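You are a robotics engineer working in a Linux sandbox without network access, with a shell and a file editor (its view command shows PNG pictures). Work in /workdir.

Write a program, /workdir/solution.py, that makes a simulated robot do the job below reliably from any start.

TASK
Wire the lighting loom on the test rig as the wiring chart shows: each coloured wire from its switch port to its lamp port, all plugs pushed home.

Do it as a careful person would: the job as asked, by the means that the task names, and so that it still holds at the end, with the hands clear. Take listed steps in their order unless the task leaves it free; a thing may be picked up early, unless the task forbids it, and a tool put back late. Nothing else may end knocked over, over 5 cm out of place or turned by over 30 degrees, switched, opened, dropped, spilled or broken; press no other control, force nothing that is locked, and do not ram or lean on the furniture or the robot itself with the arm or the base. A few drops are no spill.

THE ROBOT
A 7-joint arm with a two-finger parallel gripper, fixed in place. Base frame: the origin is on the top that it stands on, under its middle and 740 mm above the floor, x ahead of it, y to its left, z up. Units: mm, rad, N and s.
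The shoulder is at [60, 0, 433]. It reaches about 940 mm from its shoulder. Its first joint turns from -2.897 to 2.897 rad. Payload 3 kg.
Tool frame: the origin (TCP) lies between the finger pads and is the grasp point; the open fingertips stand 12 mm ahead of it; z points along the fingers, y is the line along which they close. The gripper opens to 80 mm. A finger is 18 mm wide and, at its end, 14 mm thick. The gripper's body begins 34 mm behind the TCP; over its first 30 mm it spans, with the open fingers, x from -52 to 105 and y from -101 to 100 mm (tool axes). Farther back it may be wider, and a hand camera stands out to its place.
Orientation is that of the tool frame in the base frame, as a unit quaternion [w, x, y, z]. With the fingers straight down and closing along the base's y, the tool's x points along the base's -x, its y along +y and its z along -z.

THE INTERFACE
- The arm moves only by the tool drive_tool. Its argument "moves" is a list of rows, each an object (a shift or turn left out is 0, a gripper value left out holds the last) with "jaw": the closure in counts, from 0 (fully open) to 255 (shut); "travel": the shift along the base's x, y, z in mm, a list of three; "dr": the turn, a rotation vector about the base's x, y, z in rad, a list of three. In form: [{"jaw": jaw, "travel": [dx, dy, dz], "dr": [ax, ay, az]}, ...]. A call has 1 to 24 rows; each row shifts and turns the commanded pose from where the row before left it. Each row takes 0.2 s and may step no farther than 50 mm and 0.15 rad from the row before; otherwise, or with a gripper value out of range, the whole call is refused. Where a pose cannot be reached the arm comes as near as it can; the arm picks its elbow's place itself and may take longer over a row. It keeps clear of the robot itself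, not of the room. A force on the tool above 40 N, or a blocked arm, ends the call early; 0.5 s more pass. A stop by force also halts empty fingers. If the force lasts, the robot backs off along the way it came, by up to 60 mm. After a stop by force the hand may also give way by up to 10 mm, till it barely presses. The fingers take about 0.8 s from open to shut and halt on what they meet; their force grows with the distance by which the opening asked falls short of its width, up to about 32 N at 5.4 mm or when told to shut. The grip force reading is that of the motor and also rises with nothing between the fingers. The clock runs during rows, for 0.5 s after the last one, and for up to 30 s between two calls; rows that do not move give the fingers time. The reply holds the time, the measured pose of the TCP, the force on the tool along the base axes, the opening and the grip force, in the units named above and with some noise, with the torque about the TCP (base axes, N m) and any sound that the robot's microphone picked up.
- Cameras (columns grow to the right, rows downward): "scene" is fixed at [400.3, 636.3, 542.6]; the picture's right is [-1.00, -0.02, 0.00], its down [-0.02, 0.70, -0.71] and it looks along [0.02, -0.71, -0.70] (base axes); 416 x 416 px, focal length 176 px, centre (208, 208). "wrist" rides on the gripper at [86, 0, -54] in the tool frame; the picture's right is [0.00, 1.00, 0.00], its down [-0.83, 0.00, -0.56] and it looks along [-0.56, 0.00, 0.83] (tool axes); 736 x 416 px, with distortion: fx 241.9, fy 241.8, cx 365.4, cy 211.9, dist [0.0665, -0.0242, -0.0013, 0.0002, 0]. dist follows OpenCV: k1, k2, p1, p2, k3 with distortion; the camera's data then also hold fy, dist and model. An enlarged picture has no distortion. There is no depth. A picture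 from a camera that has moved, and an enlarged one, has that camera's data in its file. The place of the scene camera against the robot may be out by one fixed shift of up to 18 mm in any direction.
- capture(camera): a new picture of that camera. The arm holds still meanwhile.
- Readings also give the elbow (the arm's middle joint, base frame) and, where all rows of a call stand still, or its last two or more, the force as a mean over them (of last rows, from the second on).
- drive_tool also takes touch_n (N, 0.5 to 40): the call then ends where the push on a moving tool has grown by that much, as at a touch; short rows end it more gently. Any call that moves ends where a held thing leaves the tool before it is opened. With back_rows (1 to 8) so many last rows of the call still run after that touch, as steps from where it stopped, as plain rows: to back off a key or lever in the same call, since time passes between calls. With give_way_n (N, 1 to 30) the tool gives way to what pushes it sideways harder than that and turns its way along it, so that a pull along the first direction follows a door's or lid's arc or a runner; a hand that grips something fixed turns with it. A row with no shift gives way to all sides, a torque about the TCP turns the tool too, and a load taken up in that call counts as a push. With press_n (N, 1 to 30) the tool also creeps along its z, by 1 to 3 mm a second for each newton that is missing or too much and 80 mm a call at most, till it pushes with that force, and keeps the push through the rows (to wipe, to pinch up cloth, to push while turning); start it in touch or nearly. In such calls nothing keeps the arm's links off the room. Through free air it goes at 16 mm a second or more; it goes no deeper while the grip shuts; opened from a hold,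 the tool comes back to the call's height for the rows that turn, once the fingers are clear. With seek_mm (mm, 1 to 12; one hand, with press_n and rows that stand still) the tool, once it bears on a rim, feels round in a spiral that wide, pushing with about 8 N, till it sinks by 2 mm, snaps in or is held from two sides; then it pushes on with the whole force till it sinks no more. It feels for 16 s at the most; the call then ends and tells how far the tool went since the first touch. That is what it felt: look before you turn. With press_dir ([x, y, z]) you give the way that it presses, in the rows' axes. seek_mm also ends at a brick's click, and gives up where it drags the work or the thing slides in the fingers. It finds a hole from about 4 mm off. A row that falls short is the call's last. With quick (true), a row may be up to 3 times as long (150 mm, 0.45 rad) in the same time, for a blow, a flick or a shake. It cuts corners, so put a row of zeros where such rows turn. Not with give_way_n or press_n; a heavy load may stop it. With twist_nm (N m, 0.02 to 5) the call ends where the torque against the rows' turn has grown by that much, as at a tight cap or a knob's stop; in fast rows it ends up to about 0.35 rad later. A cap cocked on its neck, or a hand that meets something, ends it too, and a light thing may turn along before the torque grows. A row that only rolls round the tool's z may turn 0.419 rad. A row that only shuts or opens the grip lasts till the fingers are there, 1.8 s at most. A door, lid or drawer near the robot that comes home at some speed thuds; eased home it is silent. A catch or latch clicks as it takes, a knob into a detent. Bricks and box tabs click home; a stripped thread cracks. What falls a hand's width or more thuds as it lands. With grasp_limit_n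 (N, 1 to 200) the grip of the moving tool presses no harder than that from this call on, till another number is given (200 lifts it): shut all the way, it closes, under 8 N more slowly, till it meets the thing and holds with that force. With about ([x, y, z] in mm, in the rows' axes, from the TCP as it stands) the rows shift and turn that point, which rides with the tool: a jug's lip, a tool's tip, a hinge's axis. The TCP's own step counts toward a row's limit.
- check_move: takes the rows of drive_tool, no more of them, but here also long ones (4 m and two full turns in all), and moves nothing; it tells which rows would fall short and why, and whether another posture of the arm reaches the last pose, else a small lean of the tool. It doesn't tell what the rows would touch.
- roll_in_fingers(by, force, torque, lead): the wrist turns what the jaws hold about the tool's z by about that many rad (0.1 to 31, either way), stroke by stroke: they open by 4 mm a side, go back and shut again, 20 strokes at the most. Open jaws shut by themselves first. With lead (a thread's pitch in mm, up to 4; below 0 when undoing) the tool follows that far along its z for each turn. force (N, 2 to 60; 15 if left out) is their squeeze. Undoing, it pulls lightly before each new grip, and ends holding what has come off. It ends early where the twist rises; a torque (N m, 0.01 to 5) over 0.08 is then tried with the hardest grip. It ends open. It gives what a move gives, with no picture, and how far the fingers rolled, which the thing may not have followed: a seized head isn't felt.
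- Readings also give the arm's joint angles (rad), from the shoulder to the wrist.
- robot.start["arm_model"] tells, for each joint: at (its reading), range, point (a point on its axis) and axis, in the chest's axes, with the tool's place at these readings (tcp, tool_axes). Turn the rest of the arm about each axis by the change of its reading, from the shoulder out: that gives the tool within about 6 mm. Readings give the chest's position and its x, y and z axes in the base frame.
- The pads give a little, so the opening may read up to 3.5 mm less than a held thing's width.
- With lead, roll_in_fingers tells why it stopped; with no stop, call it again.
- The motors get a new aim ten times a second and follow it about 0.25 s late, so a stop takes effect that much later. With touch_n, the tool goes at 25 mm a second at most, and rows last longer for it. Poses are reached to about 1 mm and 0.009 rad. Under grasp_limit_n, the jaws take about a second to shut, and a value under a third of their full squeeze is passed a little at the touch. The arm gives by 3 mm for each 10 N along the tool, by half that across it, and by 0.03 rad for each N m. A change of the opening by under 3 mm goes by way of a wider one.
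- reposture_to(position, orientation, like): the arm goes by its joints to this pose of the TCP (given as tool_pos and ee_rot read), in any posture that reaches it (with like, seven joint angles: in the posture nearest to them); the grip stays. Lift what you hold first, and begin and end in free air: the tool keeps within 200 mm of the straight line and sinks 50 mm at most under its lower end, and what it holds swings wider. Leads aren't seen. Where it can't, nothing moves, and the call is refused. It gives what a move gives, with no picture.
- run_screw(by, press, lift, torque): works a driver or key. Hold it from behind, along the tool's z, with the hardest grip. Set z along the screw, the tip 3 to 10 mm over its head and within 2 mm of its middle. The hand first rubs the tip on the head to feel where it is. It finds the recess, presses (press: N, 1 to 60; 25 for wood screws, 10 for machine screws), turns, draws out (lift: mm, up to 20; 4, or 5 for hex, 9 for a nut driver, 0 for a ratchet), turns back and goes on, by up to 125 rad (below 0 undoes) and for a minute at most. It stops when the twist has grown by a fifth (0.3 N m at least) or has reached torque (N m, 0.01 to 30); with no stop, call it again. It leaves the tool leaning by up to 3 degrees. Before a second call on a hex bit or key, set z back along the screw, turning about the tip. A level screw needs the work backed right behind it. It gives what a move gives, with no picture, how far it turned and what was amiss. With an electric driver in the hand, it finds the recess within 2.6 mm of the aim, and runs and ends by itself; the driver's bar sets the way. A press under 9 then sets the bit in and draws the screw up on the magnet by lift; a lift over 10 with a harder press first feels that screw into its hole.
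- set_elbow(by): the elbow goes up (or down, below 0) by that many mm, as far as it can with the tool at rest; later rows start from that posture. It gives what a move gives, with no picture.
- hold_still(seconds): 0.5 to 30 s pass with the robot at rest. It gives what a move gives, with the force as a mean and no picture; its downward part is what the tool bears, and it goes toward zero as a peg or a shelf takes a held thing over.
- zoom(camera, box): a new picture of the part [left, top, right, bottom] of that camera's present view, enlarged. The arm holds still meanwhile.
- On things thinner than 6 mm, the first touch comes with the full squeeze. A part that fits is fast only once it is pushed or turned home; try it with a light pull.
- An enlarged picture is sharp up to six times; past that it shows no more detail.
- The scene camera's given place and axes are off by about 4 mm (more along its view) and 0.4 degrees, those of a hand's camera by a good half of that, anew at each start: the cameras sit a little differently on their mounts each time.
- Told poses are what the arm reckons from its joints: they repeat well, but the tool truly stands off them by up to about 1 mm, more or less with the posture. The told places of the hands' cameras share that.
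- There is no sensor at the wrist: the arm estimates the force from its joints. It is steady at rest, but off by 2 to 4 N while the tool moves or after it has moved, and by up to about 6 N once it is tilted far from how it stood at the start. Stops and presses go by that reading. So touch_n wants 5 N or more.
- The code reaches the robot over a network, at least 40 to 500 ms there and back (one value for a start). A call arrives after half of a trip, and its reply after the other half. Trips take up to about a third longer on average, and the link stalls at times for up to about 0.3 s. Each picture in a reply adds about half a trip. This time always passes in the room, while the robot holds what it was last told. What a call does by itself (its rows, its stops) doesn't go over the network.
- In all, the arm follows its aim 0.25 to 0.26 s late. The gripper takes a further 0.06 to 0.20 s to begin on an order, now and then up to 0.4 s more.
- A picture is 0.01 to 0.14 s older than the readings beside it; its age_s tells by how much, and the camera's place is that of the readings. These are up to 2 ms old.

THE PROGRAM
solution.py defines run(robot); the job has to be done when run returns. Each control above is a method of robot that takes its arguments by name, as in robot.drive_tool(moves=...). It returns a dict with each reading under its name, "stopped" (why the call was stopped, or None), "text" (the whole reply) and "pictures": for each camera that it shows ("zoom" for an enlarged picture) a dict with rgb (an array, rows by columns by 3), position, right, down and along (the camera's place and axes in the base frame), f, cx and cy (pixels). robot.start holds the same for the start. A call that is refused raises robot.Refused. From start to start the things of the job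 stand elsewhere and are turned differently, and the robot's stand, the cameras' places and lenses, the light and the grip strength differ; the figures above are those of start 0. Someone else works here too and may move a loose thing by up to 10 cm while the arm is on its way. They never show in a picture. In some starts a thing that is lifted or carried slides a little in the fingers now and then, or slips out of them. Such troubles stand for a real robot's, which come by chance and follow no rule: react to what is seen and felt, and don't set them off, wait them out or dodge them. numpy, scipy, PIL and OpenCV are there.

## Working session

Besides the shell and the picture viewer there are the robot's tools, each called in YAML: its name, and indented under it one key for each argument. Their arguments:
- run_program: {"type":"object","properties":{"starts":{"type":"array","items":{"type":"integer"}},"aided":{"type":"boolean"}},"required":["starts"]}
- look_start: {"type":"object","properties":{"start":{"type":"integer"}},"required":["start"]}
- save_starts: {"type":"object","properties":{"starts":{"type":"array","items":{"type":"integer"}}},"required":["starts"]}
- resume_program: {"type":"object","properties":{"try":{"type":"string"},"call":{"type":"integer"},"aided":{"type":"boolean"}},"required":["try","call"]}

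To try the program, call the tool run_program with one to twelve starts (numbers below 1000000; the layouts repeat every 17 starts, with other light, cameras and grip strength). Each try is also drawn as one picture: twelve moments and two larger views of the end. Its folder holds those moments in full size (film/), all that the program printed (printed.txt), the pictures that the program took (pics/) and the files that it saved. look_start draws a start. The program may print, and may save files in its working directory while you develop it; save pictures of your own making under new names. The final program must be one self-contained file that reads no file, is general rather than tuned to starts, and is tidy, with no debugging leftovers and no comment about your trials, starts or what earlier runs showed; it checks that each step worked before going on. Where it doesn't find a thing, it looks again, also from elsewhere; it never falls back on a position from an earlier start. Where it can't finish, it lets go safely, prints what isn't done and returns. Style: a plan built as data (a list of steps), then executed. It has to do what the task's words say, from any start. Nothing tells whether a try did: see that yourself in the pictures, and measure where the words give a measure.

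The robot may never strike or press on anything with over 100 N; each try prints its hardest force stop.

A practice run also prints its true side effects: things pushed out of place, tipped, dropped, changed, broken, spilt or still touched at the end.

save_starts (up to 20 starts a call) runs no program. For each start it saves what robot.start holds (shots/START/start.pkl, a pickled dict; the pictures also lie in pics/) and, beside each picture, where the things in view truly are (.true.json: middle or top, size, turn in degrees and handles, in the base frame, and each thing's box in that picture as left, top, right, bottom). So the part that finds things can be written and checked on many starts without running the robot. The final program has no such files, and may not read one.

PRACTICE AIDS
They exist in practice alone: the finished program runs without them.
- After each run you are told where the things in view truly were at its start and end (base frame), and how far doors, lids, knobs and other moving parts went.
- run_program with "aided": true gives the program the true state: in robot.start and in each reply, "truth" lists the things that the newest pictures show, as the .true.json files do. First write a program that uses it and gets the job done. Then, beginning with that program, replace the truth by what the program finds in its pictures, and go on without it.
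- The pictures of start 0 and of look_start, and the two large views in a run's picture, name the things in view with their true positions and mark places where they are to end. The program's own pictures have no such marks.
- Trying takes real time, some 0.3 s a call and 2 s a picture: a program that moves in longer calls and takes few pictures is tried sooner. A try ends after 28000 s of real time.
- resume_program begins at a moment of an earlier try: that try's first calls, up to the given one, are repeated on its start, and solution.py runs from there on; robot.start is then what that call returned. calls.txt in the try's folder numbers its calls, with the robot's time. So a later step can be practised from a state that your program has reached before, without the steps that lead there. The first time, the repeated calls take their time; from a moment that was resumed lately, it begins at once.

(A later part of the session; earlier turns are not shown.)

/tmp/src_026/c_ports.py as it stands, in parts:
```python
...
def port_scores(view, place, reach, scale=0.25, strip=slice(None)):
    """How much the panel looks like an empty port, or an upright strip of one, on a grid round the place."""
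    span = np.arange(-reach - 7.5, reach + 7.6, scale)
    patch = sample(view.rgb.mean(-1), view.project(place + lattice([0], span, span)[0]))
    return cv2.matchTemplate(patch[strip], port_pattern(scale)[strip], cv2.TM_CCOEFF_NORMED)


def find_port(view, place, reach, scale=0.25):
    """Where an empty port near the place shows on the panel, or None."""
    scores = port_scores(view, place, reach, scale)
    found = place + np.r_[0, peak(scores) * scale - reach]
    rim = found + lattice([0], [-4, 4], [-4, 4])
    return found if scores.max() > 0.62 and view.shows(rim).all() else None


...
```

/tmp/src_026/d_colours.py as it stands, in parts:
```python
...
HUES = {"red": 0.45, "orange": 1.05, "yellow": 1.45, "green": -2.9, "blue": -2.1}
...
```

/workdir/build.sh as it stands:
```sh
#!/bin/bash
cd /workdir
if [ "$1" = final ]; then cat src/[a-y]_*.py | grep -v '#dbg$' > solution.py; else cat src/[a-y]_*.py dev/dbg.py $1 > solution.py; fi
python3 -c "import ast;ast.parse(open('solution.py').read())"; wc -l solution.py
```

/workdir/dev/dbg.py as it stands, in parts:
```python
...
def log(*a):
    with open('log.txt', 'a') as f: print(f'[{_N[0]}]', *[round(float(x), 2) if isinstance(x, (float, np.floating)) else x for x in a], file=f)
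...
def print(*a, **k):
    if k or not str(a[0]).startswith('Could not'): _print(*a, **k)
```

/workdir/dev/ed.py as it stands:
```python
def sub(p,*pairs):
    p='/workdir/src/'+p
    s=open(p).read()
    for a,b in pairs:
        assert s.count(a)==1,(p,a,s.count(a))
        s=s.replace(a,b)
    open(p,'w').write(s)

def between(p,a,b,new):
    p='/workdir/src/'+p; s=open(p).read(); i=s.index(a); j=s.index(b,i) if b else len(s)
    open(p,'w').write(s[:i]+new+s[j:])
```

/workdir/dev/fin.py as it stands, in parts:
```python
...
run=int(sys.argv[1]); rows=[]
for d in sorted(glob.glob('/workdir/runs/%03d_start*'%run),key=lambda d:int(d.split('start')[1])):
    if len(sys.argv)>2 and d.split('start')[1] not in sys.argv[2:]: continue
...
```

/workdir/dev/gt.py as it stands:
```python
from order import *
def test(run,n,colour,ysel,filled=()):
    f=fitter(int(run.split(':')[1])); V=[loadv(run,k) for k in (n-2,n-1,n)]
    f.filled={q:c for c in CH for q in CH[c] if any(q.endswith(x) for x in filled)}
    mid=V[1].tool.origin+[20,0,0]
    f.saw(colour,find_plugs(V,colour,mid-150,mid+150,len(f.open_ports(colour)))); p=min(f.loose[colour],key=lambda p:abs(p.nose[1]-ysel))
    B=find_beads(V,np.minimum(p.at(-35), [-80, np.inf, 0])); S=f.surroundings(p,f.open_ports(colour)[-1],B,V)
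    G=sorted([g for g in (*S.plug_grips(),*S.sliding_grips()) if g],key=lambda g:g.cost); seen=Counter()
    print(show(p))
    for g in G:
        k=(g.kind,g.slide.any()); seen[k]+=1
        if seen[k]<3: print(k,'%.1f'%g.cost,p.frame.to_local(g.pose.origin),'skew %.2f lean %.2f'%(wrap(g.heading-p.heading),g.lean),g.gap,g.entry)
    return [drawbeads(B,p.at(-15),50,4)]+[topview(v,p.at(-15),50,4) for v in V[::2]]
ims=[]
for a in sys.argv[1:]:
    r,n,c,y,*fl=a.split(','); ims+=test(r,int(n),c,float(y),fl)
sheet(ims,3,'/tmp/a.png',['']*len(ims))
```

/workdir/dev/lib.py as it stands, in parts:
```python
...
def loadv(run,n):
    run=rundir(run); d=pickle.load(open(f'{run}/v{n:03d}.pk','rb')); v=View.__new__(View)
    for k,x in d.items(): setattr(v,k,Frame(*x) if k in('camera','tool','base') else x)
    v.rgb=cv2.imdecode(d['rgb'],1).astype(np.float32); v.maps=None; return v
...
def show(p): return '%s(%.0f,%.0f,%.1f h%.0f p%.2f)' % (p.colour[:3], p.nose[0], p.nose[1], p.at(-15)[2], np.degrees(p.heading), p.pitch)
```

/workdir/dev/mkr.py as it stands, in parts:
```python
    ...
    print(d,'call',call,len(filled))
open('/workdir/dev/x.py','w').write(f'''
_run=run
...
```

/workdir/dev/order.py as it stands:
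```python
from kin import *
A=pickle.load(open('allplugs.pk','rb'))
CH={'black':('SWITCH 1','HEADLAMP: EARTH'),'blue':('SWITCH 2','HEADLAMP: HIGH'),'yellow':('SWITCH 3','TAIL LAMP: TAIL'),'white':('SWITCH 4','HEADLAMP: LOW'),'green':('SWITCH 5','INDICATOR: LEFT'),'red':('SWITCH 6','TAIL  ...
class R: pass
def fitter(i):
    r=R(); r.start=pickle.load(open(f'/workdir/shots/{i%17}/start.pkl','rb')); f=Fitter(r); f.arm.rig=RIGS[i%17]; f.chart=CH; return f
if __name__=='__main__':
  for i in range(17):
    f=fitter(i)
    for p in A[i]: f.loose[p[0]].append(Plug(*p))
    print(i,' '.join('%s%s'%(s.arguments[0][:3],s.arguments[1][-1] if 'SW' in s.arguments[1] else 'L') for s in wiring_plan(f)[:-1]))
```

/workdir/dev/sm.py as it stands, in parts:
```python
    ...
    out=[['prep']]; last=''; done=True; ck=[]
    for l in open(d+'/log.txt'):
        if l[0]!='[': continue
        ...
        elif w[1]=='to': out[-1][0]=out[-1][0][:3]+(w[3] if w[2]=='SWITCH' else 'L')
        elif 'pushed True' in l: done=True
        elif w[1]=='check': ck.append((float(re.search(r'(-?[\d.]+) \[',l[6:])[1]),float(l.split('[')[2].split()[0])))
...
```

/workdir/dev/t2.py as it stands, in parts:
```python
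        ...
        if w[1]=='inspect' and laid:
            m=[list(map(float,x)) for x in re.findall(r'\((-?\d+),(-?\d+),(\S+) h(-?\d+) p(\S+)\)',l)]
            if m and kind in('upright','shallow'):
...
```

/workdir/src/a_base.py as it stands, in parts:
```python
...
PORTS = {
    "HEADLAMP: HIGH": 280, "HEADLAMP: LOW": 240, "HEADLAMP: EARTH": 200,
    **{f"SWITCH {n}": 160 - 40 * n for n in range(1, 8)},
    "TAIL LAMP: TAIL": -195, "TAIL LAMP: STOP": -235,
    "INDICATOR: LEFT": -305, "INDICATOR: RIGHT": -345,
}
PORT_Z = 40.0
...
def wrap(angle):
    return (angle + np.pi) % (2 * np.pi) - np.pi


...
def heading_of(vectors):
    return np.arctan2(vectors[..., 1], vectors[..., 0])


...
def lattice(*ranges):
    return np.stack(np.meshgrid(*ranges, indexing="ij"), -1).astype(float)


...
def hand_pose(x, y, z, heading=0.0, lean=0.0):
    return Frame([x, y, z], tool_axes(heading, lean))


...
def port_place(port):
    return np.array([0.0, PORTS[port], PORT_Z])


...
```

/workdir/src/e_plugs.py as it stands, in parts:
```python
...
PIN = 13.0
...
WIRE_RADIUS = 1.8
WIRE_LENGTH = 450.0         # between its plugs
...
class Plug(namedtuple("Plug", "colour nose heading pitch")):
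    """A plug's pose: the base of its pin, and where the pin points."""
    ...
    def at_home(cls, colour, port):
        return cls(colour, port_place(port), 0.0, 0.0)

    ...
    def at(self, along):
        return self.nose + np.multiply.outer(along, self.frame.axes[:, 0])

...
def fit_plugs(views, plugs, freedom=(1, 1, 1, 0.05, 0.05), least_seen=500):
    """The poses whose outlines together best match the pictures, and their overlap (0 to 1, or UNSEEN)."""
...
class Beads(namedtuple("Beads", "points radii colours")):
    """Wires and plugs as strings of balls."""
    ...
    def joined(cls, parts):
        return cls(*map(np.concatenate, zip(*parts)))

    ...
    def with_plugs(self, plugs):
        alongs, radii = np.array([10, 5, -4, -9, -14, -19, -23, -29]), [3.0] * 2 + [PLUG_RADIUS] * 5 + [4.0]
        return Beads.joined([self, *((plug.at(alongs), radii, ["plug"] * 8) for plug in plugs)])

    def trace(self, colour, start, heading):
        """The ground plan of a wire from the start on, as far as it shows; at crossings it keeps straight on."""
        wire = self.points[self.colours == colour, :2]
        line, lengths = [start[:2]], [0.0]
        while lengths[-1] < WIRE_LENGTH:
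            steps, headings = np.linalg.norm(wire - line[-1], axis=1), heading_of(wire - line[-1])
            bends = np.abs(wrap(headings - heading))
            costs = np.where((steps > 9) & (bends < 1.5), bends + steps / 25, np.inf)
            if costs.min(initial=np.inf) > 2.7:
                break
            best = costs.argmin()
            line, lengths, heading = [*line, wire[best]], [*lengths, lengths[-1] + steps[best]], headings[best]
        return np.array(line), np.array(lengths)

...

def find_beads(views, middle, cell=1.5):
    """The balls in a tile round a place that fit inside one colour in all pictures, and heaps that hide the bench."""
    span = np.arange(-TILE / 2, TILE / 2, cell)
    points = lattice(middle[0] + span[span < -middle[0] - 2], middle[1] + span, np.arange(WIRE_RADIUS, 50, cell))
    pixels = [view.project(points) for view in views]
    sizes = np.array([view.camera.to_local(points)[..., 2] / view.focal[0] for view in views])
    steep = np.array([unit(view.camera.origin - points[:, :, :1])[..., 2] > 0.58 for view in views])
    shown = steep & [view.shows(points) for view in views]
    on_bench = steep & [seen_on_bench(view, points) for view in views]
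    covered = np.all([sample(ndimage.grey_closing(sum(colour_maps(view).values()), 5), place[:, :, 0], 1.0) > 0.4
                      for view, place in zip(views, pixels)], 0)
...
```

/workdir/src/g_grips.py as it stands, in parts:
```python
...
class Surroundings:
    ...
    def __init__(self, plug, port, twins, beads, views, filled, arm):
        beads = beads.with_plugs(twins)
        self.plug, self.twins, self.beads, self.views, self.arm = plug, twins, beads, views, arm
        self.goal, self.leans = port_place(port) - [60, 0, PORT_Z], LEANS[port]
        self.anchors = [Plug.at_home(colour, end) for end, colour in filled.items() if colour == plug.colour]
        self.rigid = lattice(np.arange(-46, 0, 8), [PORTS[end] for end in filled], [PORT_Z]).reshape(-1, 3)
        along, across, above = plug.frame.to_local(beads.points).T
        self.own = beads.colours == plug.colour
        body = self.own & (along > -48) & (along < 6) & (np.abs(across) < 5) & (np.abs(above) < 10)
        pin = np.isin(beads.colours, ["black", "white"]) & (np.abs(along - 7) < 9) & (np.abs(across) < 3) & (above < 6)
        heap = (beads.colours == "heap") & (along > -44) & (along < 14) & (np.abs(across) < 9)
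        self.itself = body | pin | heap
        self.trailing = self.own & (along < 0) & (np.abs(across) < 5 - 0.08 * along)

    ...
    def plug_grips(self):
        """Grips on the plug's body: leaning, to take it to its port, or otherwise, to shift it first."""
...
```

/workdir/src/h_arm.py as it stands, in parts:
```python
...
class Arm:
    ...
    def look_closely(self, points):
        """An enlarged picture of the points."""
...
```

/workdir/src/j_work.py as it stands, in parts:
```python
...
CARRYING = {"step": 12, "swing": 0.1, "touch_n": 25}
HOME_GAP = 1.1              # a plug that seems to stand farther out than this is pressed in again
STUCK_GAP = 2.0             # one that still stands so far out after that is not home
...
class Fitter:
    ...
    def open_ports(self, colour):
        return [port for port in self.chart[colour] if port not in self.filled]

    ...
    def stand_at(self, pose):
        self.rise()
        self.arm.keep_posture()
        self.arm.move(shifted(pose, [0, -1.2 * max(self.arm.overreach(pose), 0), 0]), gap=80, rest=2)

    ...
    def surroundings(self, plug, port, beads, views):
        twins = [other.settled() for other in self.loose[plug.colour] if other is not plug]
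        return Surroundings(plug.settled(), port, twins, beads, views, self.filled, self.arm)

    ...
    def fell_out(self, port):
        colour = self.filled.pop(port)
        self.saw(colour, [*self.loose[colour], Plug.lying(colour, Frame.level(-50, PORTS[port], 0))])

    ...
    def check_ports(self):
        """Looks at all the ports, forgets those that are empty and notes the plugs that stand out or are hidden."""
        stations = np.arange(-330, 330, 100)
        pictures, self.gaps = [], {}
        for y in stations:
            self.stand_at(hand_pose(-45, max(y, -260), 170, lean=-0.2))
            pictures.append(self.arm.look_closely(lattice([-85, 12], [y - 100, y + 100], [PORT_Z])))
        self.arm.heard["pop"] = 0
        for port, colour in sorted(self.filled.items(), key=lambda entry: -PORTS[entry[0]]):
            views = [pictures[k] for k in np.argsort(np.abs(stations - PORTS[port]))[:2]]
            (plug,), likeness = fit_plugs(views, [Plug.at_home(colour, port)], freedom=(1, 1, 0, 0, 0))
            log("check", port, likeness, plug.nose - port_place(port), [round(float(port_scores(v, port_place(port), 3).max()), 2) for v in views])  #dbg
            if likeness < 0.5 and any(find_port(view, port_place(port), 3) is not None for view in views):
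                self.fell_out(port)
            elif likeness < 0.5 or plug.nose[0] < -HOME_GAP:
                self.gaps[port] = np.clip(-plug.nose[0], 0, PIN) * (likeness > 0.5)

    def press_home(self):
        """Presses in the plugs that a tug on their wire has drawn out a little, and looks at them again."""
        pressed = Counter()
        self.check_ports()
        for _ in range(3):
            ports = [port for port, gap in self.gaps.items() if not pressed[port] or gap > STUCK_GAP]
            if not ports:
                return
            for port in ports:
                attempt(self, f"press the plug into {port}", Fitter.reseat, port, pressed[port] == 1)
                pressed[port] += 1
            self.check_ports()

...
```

View /tmp/a.png

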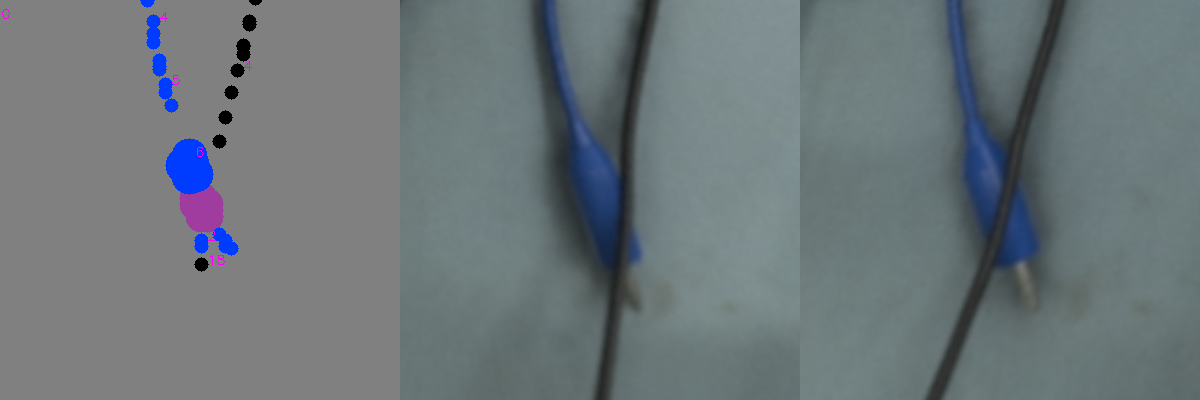

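```bash
cd /workdir/dev; cp -r ../src /tmp/src_027; cat > /tmp/e.py <<'E'
import sys; sys.path.insert(0,'/workdir/dev')
from ed import *
between('e_plugs.py','    def trace(','\n\ndef find_beads','''    def trace(self, plug):
        """Points along a plug's wire as far as it shows, and the lengths to them; at crossings it keeps straight on."""
        wire = self.points[self.colours == plug.colour]
        line, lengths, heading = [plug.at(-36)], [0.0], plug.heading + np.pi
        while lengths[-1] < WIRE_LENGTH:
            steps, headings = np.linalg.norm((wire - line[-1])[:, :2], axis=1), heading_of(wire - line[-1])
            bends = np.abs(wrap(headings - heading))
            costs = np.where((steps > 9) & (bends < 1.5), bends + steps / 25, np.inf)
            if costs.min(initial=np.inf) > 2.7:
                break
            best = costs.argmin()
            line, lengths, heading = [*line, wire[best]], [*lengths, lengths[-1] + steps[best]], headings[best]
        return np.array(line), np.array(lengths)

    def along_wire(self, plug):
        """How far each bead is from a plug along its wire; beyond where that shows, how far at the least."""
        line, lengths = self.trace(plug)
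        distances = np.linalg.norm((self.points[:, None] - line)[..., :2], axis=-1)
        return np.minimum(np.where(distances < 7, lengths, np.inf).min(1), lengths[-1] + distances[:, -1])

    def with_gaps_closed(self, plugs):
        """Adds the stretches of the plugs' wires that do not show."""
        parts = [self]
        for plug in plugs:
            line, lengths = self.trace(plug)
            for start, end, count in zip(line, line[1:], np.diff(lengths).astype(int) // 3):
                if count > 4:
                    parts.append((np.linspace(start, end, count), [WIRE_RADIUS] * count, [plug.colour] * count))
        return Beads.joined(parts)
''')
sub('g_grips.py',("""        beads = beads.with_plugs(twins)
""","""        plugged = [Plug.at_home(colour, end) for end, colour in filled.items()]
        beads = beads.with_gaps_closed(plugged).with_plugs(twins)
"""),("[Plug.at_home(colour, end) for end, colour in filled.items() if colour == plug.colour]","[other for other in plugged if other.colour == plug.colour]"))
between('j_work.py','        pictures, self.gaps = [], {}','    def press_home(','''        pictures, gaps, self.gaps = [], {}, {}
        for y in stations:
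            self.stand_at(hand_pose(-45, max(y, -260), 170, lean=-0.2))
            pictures.append(self.arm.look_closely(lattice([-85, 12], [y - 100, y + 100], [PORT_Z])))
        self.arm.heard["pop"] = 0
        for port, colour in sorted(self.filled.items(), key=lambda entry: -PORTS[entry[0]]):
            views = [pictures[k] for k in np.argsort(np.abs(stations - PORTS[port]))[:2]]
            (plug,), likeness = fit_plugs(views, [Plug.at_home(colour, port)], freedom=(1, 1, 0, 0, 0))
            log("check", port, likeness, plug.nose - port_place(port) - [SEEMS_SHORTER[colour], 0, 0], [round(float(port_scores(v, port_place(port), 3).max()), 2) for v in views])  #dbg
            if likeness > 0.5:
                gaps[port] = SEEMS_SHORTER[colour] - plug.nose[0]
            elif any(find_port(view, port_place(port), 3) is not None for view in views):
                self.fell_out(port)
            else:
                self.gaps[port] = 0.0
        common = np.median([0, 0, *gaps.values()])
        self.gaps.update({port: min(gap - common, PIN) for port, gap in gaps.items() if gap - common > HOME_GAP})

''')
sub('j_work.py',("""HOME_GAP = 1.1 ""","""SEEMS_SHORTER = {"black": 2.0, "white": 1.1, **dict.fromkeys(HUES, 0.4)}     # the shine on a plug hides its end
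HOME_GAP = 1.0 """))
E
python3 /tmp/e.py; python3 gt.py 27:95,32,blue,200,EARTH,1,HIGH | head -5
cat > cmp.py <<'E'
# compare best plug grip cost with the logged one for easy cases
from order import *
import re
def cases(run):
    for d in sorted(glob.glob('/workdir/runs/%03d_start*'%run)):
        filled={}; col=port=None; L=open(d+'/log.txt').read().split('\n')
        for i,l in enumerate(L):
            w=l.split()
            if l[:1]!='[' or len(w)<3: continue
            n=int(l[1:l.index(']')])
            if '=====' in l: col=w[2]
            if w[1]=='to': port=' '.join(w[2:])
            if 'pushed True' in l: filled[port]=col
            if w[1]=='inspect': ni=n; ps=re.findall(r'\((-?\d+),(-?\d+),(\S+) h(-?\d+) p(\S+)\)',l)
            if w[1]=='grip' and n==ni and len(ps)==1 and filled:
                seg=' '.join(L[i+1:i+9]); yield '%d:%s'%(run,d.split('start')[1]),ni,col,[float(x) for x in ps[0]],dict(filled),w[2],float(w[4]),[k for k in('TROUBLE','pushed True','SHAKE','recheck') if k in seg]
for run,n,col,(x,y,z,h,pt),filled,kind,cost,res in cases(int(sys.argv[1])):
    f=fitter(int(run.split(':')[1])); V=[loadv(run,k) for k in (n-2,n-1,n)]; f.filled=filled
    if not f.open_ports(col): continue
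    p=Plug(col,np.array([x,y,z+15*pt]),np.radians(h),pt)
    B=find_beads(V,np.minimum(p.at(-35), [-80, np.inf, 0])); S=f.surroundings(p,f.open_ports(col)[-1],B,V)
    g=min([g for g in S.plug_grips() if g],key=lambda g:g.cost)
    if abs(g.cost-cost)>1.2: print(run,n,col,kind,cost,res,'->',g.kind,'%.1f'%g.cost)
    else: print('.',end='')
E
time python3 cmp.py 27
```

```text
blu(-96,217,5.6 h18 p-0.01)
('upright', np.True_) 11.0 [17.88  0.    8.08] skew 0.00 lean 0.00 17.0 [ 4. 12.  0.]
('upright', np.True_) 11.2 [25.88  0.    8.2 ] skew 0.00 lean 0.00 17.0 [0. 8. 0.]
('shallow', np.True_) 12.0 [17.84  0.   11.18] skew 0.00 lean 0.00 17.0 [ 4. 12.  0.]
('shallow', np.True_) 12.2 [25.83  0.   11.3 ] skew 0.00 lean 0.00 17.0 [0. 8. 0.]
.................27:87 55 red leaning 2.8 ['pushed True'] -> leaning 4.8
...........27:90 32 red shallow 6.8 [] -> shallow 17.3
............27:93 166 blue leaning 3.9 ['pushed True'] -> leaning 5.6
..27:95 32 blue leaning 3.2 ['pushed True', 'recheck'] -> shallow 19.6
..27:95 94 yellow leaning 2.3 ['pushed True'] -> upright 12.5
27:95 104 white leaning 2.9 ['TROUBLE', 'recheck'] -> leaning 1.1
.27:95 141 orange leaning 2.1 ['pushed True'] -> upright 5.7
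......
real	1m28.636s
user	0m51.167s
sys	0m1.736s
```

```bash
cd /workdir/dev; sed -i 's/return \[drawbeads(B,/return [drawbeads(S.beads,/' gt.py; python3 gt.py 27:95,94,yellow,-59,1,2,3,5,6,HIGH,LEFT,STOP 27:95,141,orange,-250,1,2,3,4,5,6,7,HIGH,LOW,TAIL,LEFT,STOP 27:90,32,red,-116,5,6,LEFT | grep -v "^("
```

```text
yel(-58,-59,6.0 h-20 p0.02)
ora(-50,-321,5.6 h-23 p-0.05)
red(-138,-116,5.5 h1 p0.00)
```

View /tmp/a.png

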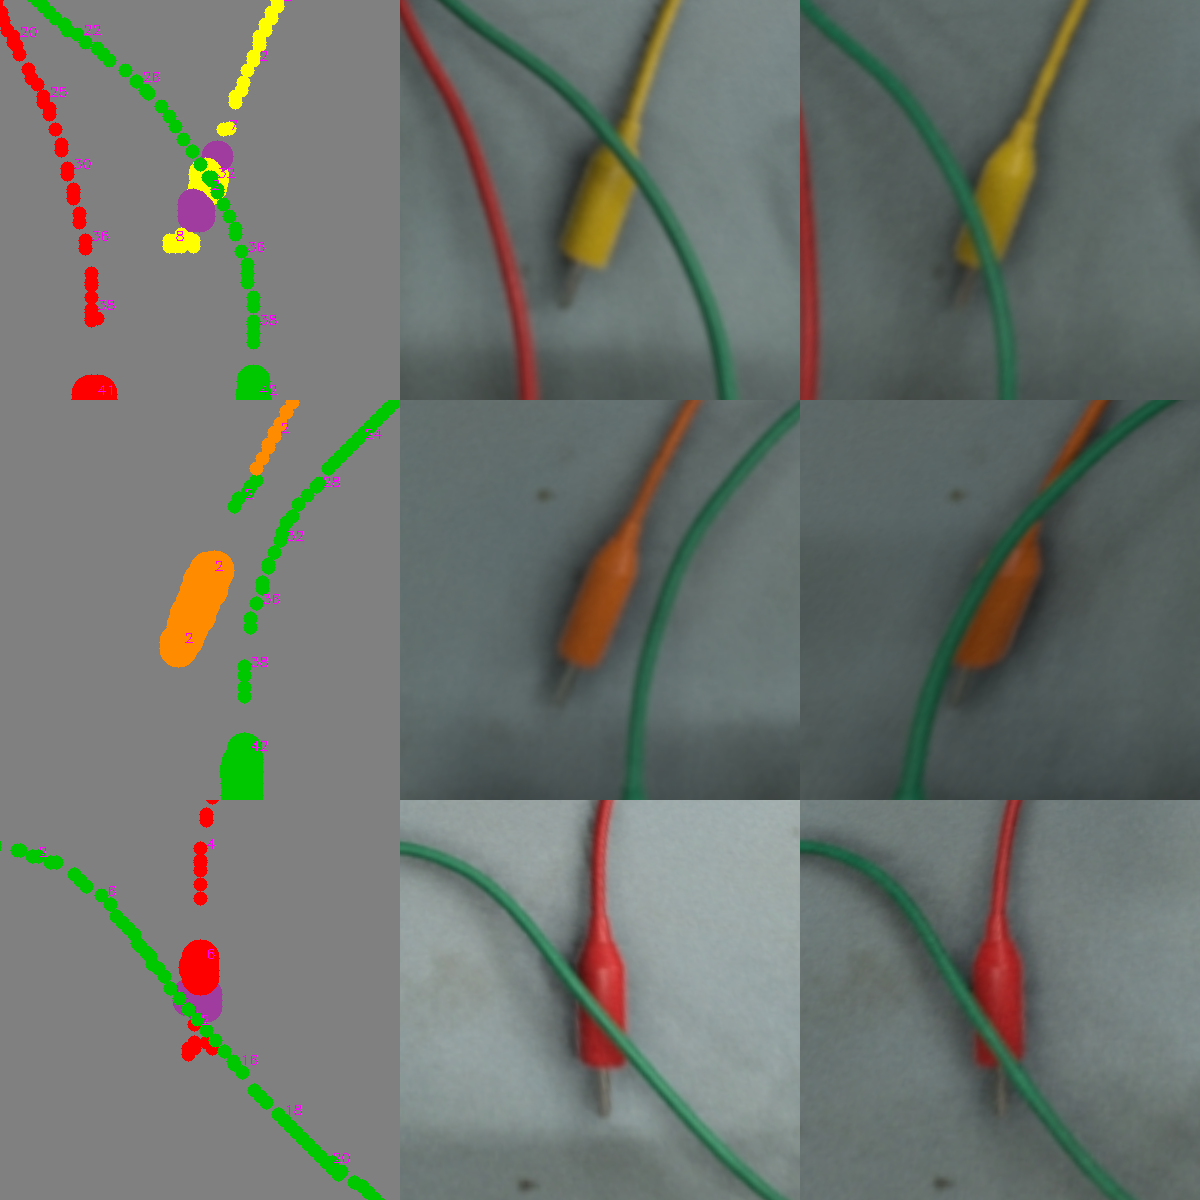

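```bash
cd /workdir/dev; cat > /tmp/e.py <<'E'
import sys; sys.path.insert(0,'/workdir/dev')
from ed import *
sub('e_plugs.py',("""            bends = np.abs(wrap(headings - heading))
""","""            bends = np.abs(wrap(headings - heading)) + np.maximum(np.abs(wire[:, 2] - line[-1][2]) - 0.6 * steps, 0) / 6
"""))
E
python3 /tmp/e.py; python3 cmp.py 27; cd ..; ./build.sh
```

```text
.................27:87 55 red leaning 2.8 ['pushed True'] -> leaning 4.8
...........27:90 32 red shallow 6.8 [] -> shallow 17.3
............27:93 166 blue leaning 3.9 ['pushed True'] -> leaning 5.6
..27:95 32 blue leaning 3.2 ['pushed True', 'recheck'] -> shallow 19.6
..27:95 94 yellow leaning 2.3 ['pushed True'] -> leaning 4.5
27:95 104 white leaning 2.9 ['TROUBLE', 'recheck'] -> leaning 1.1
.27:95 141 orange leaning 2.1 ['pushed True'] -> upright 5.7
......1811 solution.py
```

run_program:
  starts: [85,88,91,92,94,96,98,99,101,112]

```text
start 85: the program ran to its end; ended at 647 s after 418 calls; force stops 0; side effects: none; picture: runs/028_start85/film.png
truly, at the start (base frame, mm): blue wire middle [653.0, 375.0, 2.0]; blue bullet plug middle [781.0, 334.0, 6.0], turned -117.0 degrees; blue bullet plug middle [762.0, 297.0, 6.0], turned -117.0 degrees; black wire middle [591.0, 307.0, 2.0]; black bullet plug middle [701.0, 230.0, 6.0], turned -134.0 degrees; black bullet plug middle [672.0, 200.0, 6.0], turned -134.0 degrees; white wire middle [517.0, 280.0, 2.0]; white bullet plug middle [599.0, 173.0, 6.0], turned -152.0 degrees; white bullet plug middle [562.0, 153.0, 6.0], turned -152.0 degrees; yellow wire middle [445.0, 198.0, 2.0]; yellow bullet plug middle [551.0, 115.0, 6.0], turned -137.0 degrees; yellow bullet plug middle [520.0, 86.0, 6.0],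 turned -137.0 degrees; green wire middle [344.0, 152.0, 2.0]; green bullet plug middle [465.0, 92.0, 6.0], turned -125.0 degrees; green bullet plug middle [440.0, 57.0, 6.0], turned -125.0 degrees; red wire middle [319.0, 69.0, 3.0]
truly, at the end (base frame, mm): blue wire middle [635.0, 290.0, 20.0]; blue bullet plug middle [793.0, 275.0, 40.0], turned -136.0 degrees; blue bullet plug middle [652.0, 133.0, 40.0], turned -135.0 degrees; black wire middle [614.0, 279.0, 16.0]; black bullet plug middle [736.0, 218.0, 40.0], turned -135.0 degrees; black bullet plug middle [680.0, 162.0, 40.0], turned -135.0 degrees; white wire middle [596.0, 242.0, 20.0]; white bullet plug middle [765.0, 246.0, 40.0], turned -135.0 degrees; white bullet plug middle [595.0, 77.0, 40.0], turned -135.0 degrees; yellow wire middle [456.0, 103.0, 19.0]; yellow bullet plug middle [623.0, 105.0, 40.0], turned -135.0 degrees; yellow bullet plug middle [457.0, -61.0, 40.0], turned -135.0 degrees; green wire middle [399.0, 31.0, 17.0]; green bullet plug middle [567.0, 48.0, 40.0], turned -135.0 degrees; green bullet plug middle [379.0, -139.0, 40.0], turned -135.0 degrees; red wire middle [397.0, 56.0, 16.0]
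All seven wires are plugged in as the chart shows.

start 88: the program ran to its end; ended at 994 s after 534 calls; force stops 0; side effects: none; picture: runs/028_start88/film.png
truly, at the start (base frame, mm): blue wire middle [757.0, -128.0, 2.0]; blue bullet plug middle [832.0, -240.0, 6.0], turned -155.0 degrees; blue bullet plug middle [794.0, -258.0, 6.0], turned -155.0 degrees; black wire middle [671.0, -154.0, 3.0]; black bullet plug middle [724.0, -276.0, 6.0], turned -165.0 degrees; black bullet plug middle [685.0, -289.0, 6.0], turned -172.0 degrees; white wire middle [629.0, -133.0, 3.0]; white bullet plug middle [639.0, -266.0, 6.0], turned -176.0 degrees; white bullet plug middle [598.0, -264.0, 6.0], turned 178.0 degrees; yellow wire middle [487.0, -132.0, 2.0]; yellow bullet plug middle [508.0, -249.0, 6.0], turned -155.0 degrees; yellow bullet plug middle [470.0, -267.0, 6.0], turned -155.0 degrees; green wire middle [441.0, -109.0, 5.0]; green bullet plug middle [422.0, -219.0, 7.0], turned 8.0 degrees; green bullet plug middle [383.0, -241.0, 6.0], turned -29.0 degrees; red wire middle [472.0, -25.0, 2.0]
truly, at the end (base frame, mm): blue wire middle [707.0, -194.0, 18.0]; blue bullet plug middle [805.0, -316.0, 40.0], turned 180.0 degrees; blue bullet plug middle [605.0, -316.0, 40.0], turned 179.0 degrees; black wire middle [687.0, -228.0, 31.0]; black bullet plug middle [725.0, -316.0, 40.0], turned -180.0 degrees; black bullet plug middle [645.0, -316.0, 40.0], turned 180.0 degrees; white wire middle [642.0, -201.0, 18.0]; white bullet plug middle [765.0, -316.0, 40.0], turned -180.0 degrees; white bullet plug middle [525.0, -316.0, 40.0], turned 180.0 degrees; yellow wire middle [435.0, -229.0, 21.0]; yellow bullet plug middle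 [565.0, -316.0, 40.0], turned -180.0 degrees; yellow bullet plug middle [330.0, -316.0, 40.0], turned 180.0 degrees; green wire middle [360.0, -227.0, 22.0]; green bullet plug middle [485.0, -316.0, 40.0], turned 0.0 degrees; green bullet plug middle [220.0, -316.0, 40.0], turned -1.0 degrees; red wire middle [358.0, -193.0, 20.0]
All seven wires are plugged in as the chart shows.

start 91: the program ran to its end; ended at 746 s after 494 calls; force stops 0; side effects: none; picture: runs/028_start91/film.png
truly, at the start (base frame, mm): blue wire middle [614.0, 436.0, 2.0]; blue bullet plug middle [732.0, 372.0, 6.0], turned -128.0 degrees; blue bullet plug middle [706.0, 338.0, 6.0], turned -128.0 degrees; black wire middle [510.0, 368.0, 2.0]; black bullet plug middle [639.0, 330.0, 6.0], turned -118.0 degrees; black bullet plug middle [621.0, 291.0, 6.0], turned -118.0 degrees; white wire middle [475.0, 335.0, 3.0]; white bullet plug middle [583.0, 253.0, 6.0], turned -130.0 degrees; white bullet plug middle [552.0, 228.0, 6.0], turned -139.0 degrees; yellow wire middle [439.0, 296.0, 4.0]; yellow bullet plug middle [529.0, 220.0, 6.0], turned -150.0 degrees; yellow bullet plug middle [531.0, 188.0, 6.0], turned -147.0 degrees; green wire middle [440.0, 243.0, 3.0]; green bullet plug middle [481.0, 125.0, 6.0], turned -177.0 degrees; green bullet plug middle [454.0, 102.0, 6.0], turned -162.0 degrees; red wire middle [321.0, 147.0, 2.0]
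truly, at the end (base frame, mm): blue wire middle [636.0, 361.0, 19.0]; blue bullet plug middle [793.0, 345.0, 40.0], turned -135.0 degrees; blue bullet plug middle [652.0, 204.0, 40.0], turned -135.0 degrees; black wire middle [614.0, 350.0, 16.0]; black bullet plug middle [737.0, 289.0, 40.0], turned -135.0 degrees; black bullet plug middle [680.0, 232.0, 40.0], turned -135.0 degrees; white wire middle [597.0, 314.0, 21.0]; white bullet plug middle [765.0, 317.0, 40.0], turned -136.0 degrees; white bullet plug middle [595.0, 147.0, 40.0], turned -135.0 degrees; yellow wire middle [465.0, 123.0, 27.0]; yellow bullet plug middle [623.0, 175.0, 40.0], turned -134.0 degrees; yellow bullet plug middle [457.0, 10.0, 40.0], turned -135.0 degrees; green wire middle [413.0, 86.0, 23.0]; green bullet plug middle [567.0, 119.0, 40.0], turned -135.0 degrees; green bullet plug middle [379.0, -68.0, 40.0], turned -135.0 degrees; red wire middle [405.0, 114.0, 18.0]
All seven wires are plugged in as the chart shows.

start 92: the program ran to its end; ended at 1464 s after 777 calls; force stops 0; side effects: none; picture: runs/028_start92/film.png
truly, at the start (base frame, mm): blue wire middle [546.0, 438.0, 2.0]; blue bullet plug middle [653.0, 356.0, 6.0], turned -136.0 degrees; blue bullet plug middle [623.0, 327.0, 6.0], turned -136.0 degrees; black wire middle [468.0, 362.0, 2.0]; black bullet plug middle [564.0, 273.0, 6.0], turned -153.0 degrees; black bullet plug middle [530.0, 239.0, 6.0], turned -141.0 degrees; white wire middle [605.0, 304.0, 3.0]; white bullet plug middle [645.0, 179.0, 6.0], turned -168.0 degrees; white bullet plug middle [603.0, 171.0, 6.0], turned -168.0 degrees; yellow wire middle [512.0, 252.0, 2.0]; yellow bullet plug middle [572.0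, 130.0, 6.0], turned -163.0 degrees; yellow bullet plug middle [531.0, 121.0, 6.0], turned -160.0 degrees; green wire middle [411.0, 193.0, 3.0]; green bullet plug middle [497.0, 86.0, 6.0], turned -147.0 degrees; green bullet plug middle [482.0, 87.0, 6.0], turned -145.0 degrees; red wire middle [391.0, 135.0, 3.0]
truly, at the end (base frame, mm): blue wire middle [657.0, 287.0, 29.0]; blue bullet plug middle [793.0, 275.0, 40.0], turned -135.0 degrees; blue bullet plug middle [652.0, 133.0, 40.0], turned -136.0 degrees; black wire middle [618.0, 284.0, 17.0]; black bullet plug middle [736.0, 218.0, 40.0], turned -135.0 degrees; black bullet plug middle [680.0, 161.0, 40.0], turned -135.0 degrees; white wire middle [599.0, 247.0, 19.0]; white bullet plug middle [765.0, 246.0, 40.0], turned -135.0 degrees; white bullet plug middle [595.0, 77.0, 40.0], turned -135.0 degrees; yellow wire middle [454.0, 101.0, 19.0]; yellow bullet plug middle [623.0, 105.0, 40.0], turned -135.0 degrees; yellow bullet plug middle [457.0, -61.0, 40.0], turned -135.0 degrees; green wire middle [422.0, 6.0, 28.0]; green bullet plug middle [567.0, 48.0, 40.0], turned -135.0 degrees; green bullet plug middle [379.0, -139.0, 40.0], turned -135.0 degrees; red wire middle [394.0, 40.0, 15.0]
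All seven wires are plugged in as the chart shows.

start 94: the program ran to its end; ended at 782 s after 491 calls; force stops 0; side effects: none; picture: runs/028_start94/film.png
truly, at the start (base frame, mm): blue wire middle [544.0, 446.0, 3.0]; blue bullet plug middle [683.0, 434.0, 6.0], turned -103.0 degrees; blue bullet plug middle [664.0, 398.0, 6.0], turned -107.0 degrees; black wire middle [592.0, 378.0, 4.0]; black bullet plug middle [712.0, 319.0, 6.0], turned -130.0 degrees; black bullet plug middle [687.0, 283.0, 6.0], turned -124.0 degrees; white wire middle [575.0, 348.0, 3.0]; white bullet plug middle [632.0, 226.0, 6.0], turned -159.0 degrees; white bullet plug middle [592.0, 214.0, 6.0], turned -165.0 degrees; yellow wire middle [463.0, 312.0, 2.0]; yellow bullet plug middle [539.0, 201.0, 6.0], turned -155.0 degrees; yellow bullet plug middle [501.0, 183.0, 6.0], turned -155.0 degrees; green wire middle [359.0, 171.0, 2.0]; green bullet plug middle [486.0, 126.0, 6.0], turned -119.0 degrees; green bullet plug middle [466.0, 89.0, 6.0], turned -119.0 degrees; red wire middle [304.0, 94.0, 2.0]
truly, at the end (base frame, mm): blue wire middle [634.0, 359.0, 19.0]; blue bullet plug middle [793.0, 345.0, 40.0], turned -135.0 degrees; blue bullet plug middle [652.0, 204.0, 40.0], turned -135.0 degrees; black wire middle [618.0, 339.0, 17.0]; black bullet plug middle [736.0, 289.0, 40.0], turned -135.0 degrees; black bullet plug middle [680.0, 232.0, 40.0], turned -135.0 degrees; white wire middle [603.0, 312.0, 20.0]; white bullet plug middle [765.0, 317.0, 40.0], turned -135.0 degrees; white bullet plug middle [595.0, 147.0, 40.0], turned -135.0 degrees; yellow wire middle [459.0, 176.0, 19.0]; yellow bullet plug middle [623.0, 176.0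, 40.0], turned -135.0 degrees; yellow bullet plug middle [457.0, 9.0, 40.0], turned -135.0 degrees; green wire middle [384.0, 79.0, 19.0]; green bullet plug middle [567.0, 119.0, 40.0], turned -135.0 degrees; green bullet plug middle [379.0, -68.0, 40.0], turned -135.0 degrees; red wire middle [411.0, 132.0, 12.0]
All seven wires are plugged in as the chart shows.

start 96: the program ran to its end; ended at 741 s after 484 calls; force stops 0; side effects: none; picture: runs/028_start96/film.png
truly, at the start (base frame, mm): blue wire middle [557.0, -531.0, 2.0]; blue bullet plug middle [471.0, -634.0, 6.0], turned 131.0 degrees; blue bullet plug middle [444.0, -603.0, 6.0], turned 131.0 degrees; black wire middle [482.0, -509.0, 2.0]; black bullet plug middle [379.0, -597.0, 6.0], turned 122.0 degrees; black bullet plug middle [357.0, -561.0, 6.0], turned 122.0 degrees; white wire middle [379.0, -380.0, 3.0]; white bullet plug middle [347.0, -511.0, 6.0], turned 161.0 degrees; white bullet plug middle [309.0, -495.0, 6.0], turned 156.0 degrees; yellow wire middle [320.0, -373.0, 2.0]; green wire middle [246.0, -244.0, 3.0]; red wire middle [217.0, -203.0, 3.0]; orange wire middle [173.0, -182.0, 4.0]
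truly, at the end (base frame, mm): blue wire middle [435.0, -568.0, 19.0]; blue bullet plug middle [416.0, -722.0, 40.0], turned 135.0 degrees; blue bullet plug middle [275.0, -581.0, 40.0], turned 135.0 degrees; black wire middle [420.0, -542.0, 16.0]; black bullet plug middle [360.0, -666.0, 40.0], turned 135.0 degrees; black bullet plug middle [303.0, -609.0, 40.0], turned 135.0 degrees; white wire middle [384.0, -525.0, 21.0]; white bullet plug middle [388.0, -694.0, 40.0], turned 135.0 degrees; white bullet plug middle [218.0, -524.0, 40.0], turned 135.0 degrees; yellow wire middle [246.0, -386.0, 19.0]; yellow bullet plug middle [247.0, -552.0, 40.0], turned 135.0 degrees; yellow bullet plug middle [80.0, -386.0, 40.0], turned 135.0 degrees; green wire middle [172.0, -323.0, 19.0]; green bullet plug middle [190.0, -496.0, 40.0], turned 135.0 degrees; green bullet plug middle [3.0, -309.0, 40.0], turned 135.0 degrees; red wire middle [180.0, -318.0, 14.0]
All seven wires are plugged in as the chart shows.

start 98: the program ran to its end; ended at 784 s after 527 calls; force stops 0; side effects: none; picture: runs/028_start98/film.png
truly, at the start (base frame, mm): blue wire middle [588.0, 447.0, 3.0]; blue bullet plug middle [674.0, 339.0, 6.0], turned -151.0 degrees; blue bullet plug middle [634.0, 325.0, 6.0], turned -146.0 degrees; black wire middle [635.0, 350.0, 2.0]; black bullet plug middle [720.0, 246.0, 6.0], turned -148.0 degrees; black bullet plug middle [683.0, 225.0, 6.0], turned -148.0 degrees; white wire middle [487.0, 314.0, 2.0]; white bullet plug middle [561.0, 202.0, 6.0], turned -155.0 degrees; white bullet plug middle [523.0, 184.0, 6.0], turned -155.0 degrees; yellow wire middle [495.0, 235.0, 3.0]; yellow bullet plug middle [577.0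, 129.0, 6.0], turned -152.0 degrees; yellow bullet plug middle [539.0, 108.0, 6.0], turned -152.0 degrees; green wire middle [367.0, 121.0, 3.0]; green bullet plug middle [492.0, 76.0, 6.0], turned -123.0 degrees; green bullet plug middle [474.0, 38.0, 6.0], turned -121.0 degrees; red wire middle [363.0, 91.0, 3.0]
truly, at the end (base frame, mm): blue wire middle [638.0, 292.0, 20.0]; blue bullet plug middle [793.0, 275.0, 40.0], turned -135.0 degrees; blue bullet plug middle [652.0, 133.0, 40.0], turned -135.0 degrees; black wire middle [618.0, 283.0, 16.0]; black bullet plug middle [736.0, 218.0, 40.0], turned -135.0 degrees; black bullet plug middle [680.0, 161.0, 40.0], turned -135.0 degrees; white wire middle [597.0, 243.0, 20.0]; white bullet plug middle [765.0, 246.0, 40.0], turned -135.0 degrees; white bullet plug middle [595.0, 77.0, 40.0], turned -135.0 degrees; yellow wire middle [482.0, 87.0, 24.0]; yellow bullet plug middle [623.0, 105.0, 40.0], turned -135.0 degrees; yellow bullet plug middle [457.0, -61.0, 40.0], turned -136.0 degrees; green wire middle [402.0, -5.0, 34.0]; green bullet plug middle [566.0, 49.0, 40.0], turned -135.0 degrees; green bullet plug middle [379.0, -139.0, 40.0], turned -136.0 degrees; red wire middle [431.0, 15.0, 16.0]
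All seven wires are plugged in as the chart shows.

start 99: the program ran to its end; ended at 726 s after 509 calls; force stops 0; side effects: none; picture: runs/028_start99/film.png
truly, at the start (base frame, mm): blue wire middle [631.0, 456.0, 2.0]; blue bullet plug middle [736.0, 373.0, 6.0], turned -137.0 degrees; blue bullet plug middle [705.0, 344.0, 6.0], turned -137.0 degrees; black wire middle [537.0, 441.0, 2.0]; black bullet plug middle [630.0, 343.0, 6.0], turned -145.0 degrees; black bullet plug middle [595.0, 319.0, 6.0], turned -145.0 degrees; white wire middle [506.0, 312.0, 2.0]; white bullet plug middle [635.0, 268.0, 6.0], turned -118.0 degrees; white bullet plug middle [613.0, 235.0, 6.0], turned -121.0 degrees; yellow wire middle [469.0, 306.0, 4.0]; yellow bullet plug middle [540.0, 184.0, 6.0], turned -161.0 degrees; yellow bullet plug middle [492.0, 181.0, 6.0], turned -150.0 degrees; green wire middle [362.0, 226.0, 2.0]; green bullet plug middle [469.0, 144.0, 6.0], turned -136.0 degrees; green bullet plug middle [439.0, 115.0, 6.0], turned -136.0 degrees; red wire middle [227.0, 148.0, 2.0]
truly, at the end (base frame, mm): blue wire middle [639.0, 363.0, 18.0]; blue bullet plug middle [793.0, 345.0, 40.0], turned -135.0 degrees; blue bullet plug middle [652.0, 204.0, 40.0], turned -135.0 degrees; black wire middle [605.0, 337.0, 17.0]; black bullet plug middle [736.0, 289.0, 40.0], turned -135.0 degrees; black bullet plug middle [680.0, 232.0, 40.0], turned -135.0 degrees; white wire middle [600.0, 316.0, 20.0]; white bullet plug middle [765.0, 317.0, 40.0], turned -135.0 degrees; white bullet plug middle [595.0, 147.0, 40.0], turned -135.0 degrees; yellow wire middle [458.0, 176.0, 20.0]; yellow bullet plug middle [623.0, 176.0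, 40.0], turned -135.0 degrees; yellow bullet plug middle [457.0, 9.0, 40.0], turned -135.0 degrees; green wire middle [395.0, 104.0, 18.0]; green bullet plug middle [567.0, 119.0, 40.0], turned -135.0 degrees; green bullet plug middle [379.0, -68.0, 40.0], turned -135.0 degrees; red wire middle [391.0, 121.0, 16.0]
All seven wires are plugged in as the chart shows.

start 101: the program ran to its end; ended at 1062 s after 638 calls; force stops 0; side effects: none; picture: runs/028_start101/film.png
truly, at the start (base frame, mm): blue wire middle [643.0, 509.0, 3.0]; blue bullet plug middle [722.0, 398.0, 6.0], turned -152.0 degrees; blue bullet plug middle [684.0, 382.0, 6.0], turned -159.0 degrees; black wire middle [596.0, 479.0, 3.0]; black bullet plug middle [647.0, 356.0, 6.0], turned -164.0 degrees; black bullet plug middle [607.0, 344.0, 6.0], turned -167.0 degrees; white wire middle [434.0, 393.0, 4.0]; white bullet plug middle [550.0, 328.0, 6.0], turned -131.0 degrees; white bullet plug middle [526.0, 294.0, 6.0], turned -129.0 degrees; yellow wire middle [450.0, 345.0, 3.0]; yellow bullet plug middle [525.0, 232.0, 6.0], turned -156.0 degrees; yellow bullet plug middle [486.0, 218.0, 6.0], turned -151.0 degrees; green wire middle [310.0, 322.0, 2.0]; green bullet plug middle [435.0, 270.0, 6.0], turned -121.0 degrees; green bullet plug middle [413.0, 234.0, 6.0], turned -121.0 degrees; red wire middle [299.0, 207.0, 2.0]
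truly, at the end (base frame, mm): blue wire middle [622.0, 402.0, 21.0]; blue bullet plug middle [758.0, 381.0, 40.0], turned -135.0 degrees; blue bullet plug middle [616.0, 239.0, 40.0], turned -135.0 degrees; black wire middle [582.0, 387.0, 16.0]; black bullet plug middle [701.0, 324.0, 40.0], turned -135.0 degrees; black bullet plug middle [645.0, 268.0, 40.0], turned -135.0 degrees; white wire middle [552.0, 271.0, 32.0]; white bullet plug middle [729.0, 352.0, 40.0], turned -134.0 degrees; white bullet plug middle [560.0, 183.0, 40.0], turned -134.0 degrees; yellow wire middle [434.0, 203.0, 24.0]; yellow bullet plug middle [588.0, 211.0, 40.0], turned -135.0 degrees; yellow bullet plug middle [422.0, 45.0, 40.0], turned -135.0 degrees; green wire middle [408.0, 130.0, 30.0]; green bullet plug middle [344.0, -33.0, 40.0], turned -136.0 degrees; green bullet plug middle [531.0, 154.0, 40.0], turned -135.0 degrees; red wire middle [374.0, 171.0, 16.0]
All seven wires are plugged in as the chart shows.

start 112: the program ran to its end; ended at 902 s after 519 calls; force stops 0; side effects: none; picture: runs/028_start112/film.png
truly, at the start (base frame, mm): blue wire middle [588.0, 413.0, 3.0]; blue bullet plug middle [709.0, 351.0, 6.0], turned -127.0 degrees; blue bullet plug middle [683.0, 319.0, 6.0], turned -127.0 degrees; black wire middle [662.0, 377.0, 2.0]; black bullet plug middle [721.0, 256.0, 6.0], turned -162.0 degrees; black bullet plug middle [681.0, 243.0, 6.0], turned -162.0 degrees; white wire middle [453.0, 284.0, 2.0]; white bullet plug middle [568.0, 213.0, 6.0], turned -131.0 degrees; white bullet plug middle [540.0, 181.0, 6.0], turned -131.0 degrees; yellow wire middle [446.0, 180.0, 2.0]; yellow bullet plug middle [565.0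, 117.0, 6.0], turned -127.0 degrees; yellow bullet plug middle [539.0, 83.0, 6.0], turned -127.0 degrees; green wire middle [368.0, 133.0, 2.0]; green bullet plug middle [488.0, 73.0, 6.0], turned -125.0 degrees; green bullet plug middle [465.0, 39.0, 6.0], turned -129.0 degrees; red wire middle [314.0, 127.0, 3.0]
truly, at the end (base frame, mm): blue wire middle [639.0, 290.0, 20.0]; blue bullet plug middle [793.0, 275.0, 40.0], turned -135.0 degrees; blue bullet plug middle [652.0, 133.0, 40.0], turned -135.0 degrees; black wire middle [627.0, 289.0, 15.0]; black bullet plug middle [737.0, 218.0, 40.0], turned -135.0 degrees; black bullet plug middle [680.0, 161.0, 40.0], turned -135.0 degrees; white wire middle [597.0, 243.0, 20.0]; white bullet plug middle [765.0, 246.0, 40.0], turned -135.0 degrees; white bullet plug middle [595.0, 77.0, 40.0], turned -135.0 degrees; yellow wire middle [460.0, 106.0, 19.0]; yellow bullet plug middle [623.0, 105.0, 40.0], turned -135.0 degrees; yellow bullet plug middle [457.0, -61.0, 40.0], turned -135.0 degrees; green wire middle [390.0, 0.0, 30.0]; green bullet plug middle [567.0, 48.0, 40.0], turned -135.0 degrees; green bullet plug middle [379.0, -139.0, 40.0], turned -135.0 degrees; red wire middle [393.0, 51.0, 15.0]
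All seven wires are plugged in as the chart shows.
```

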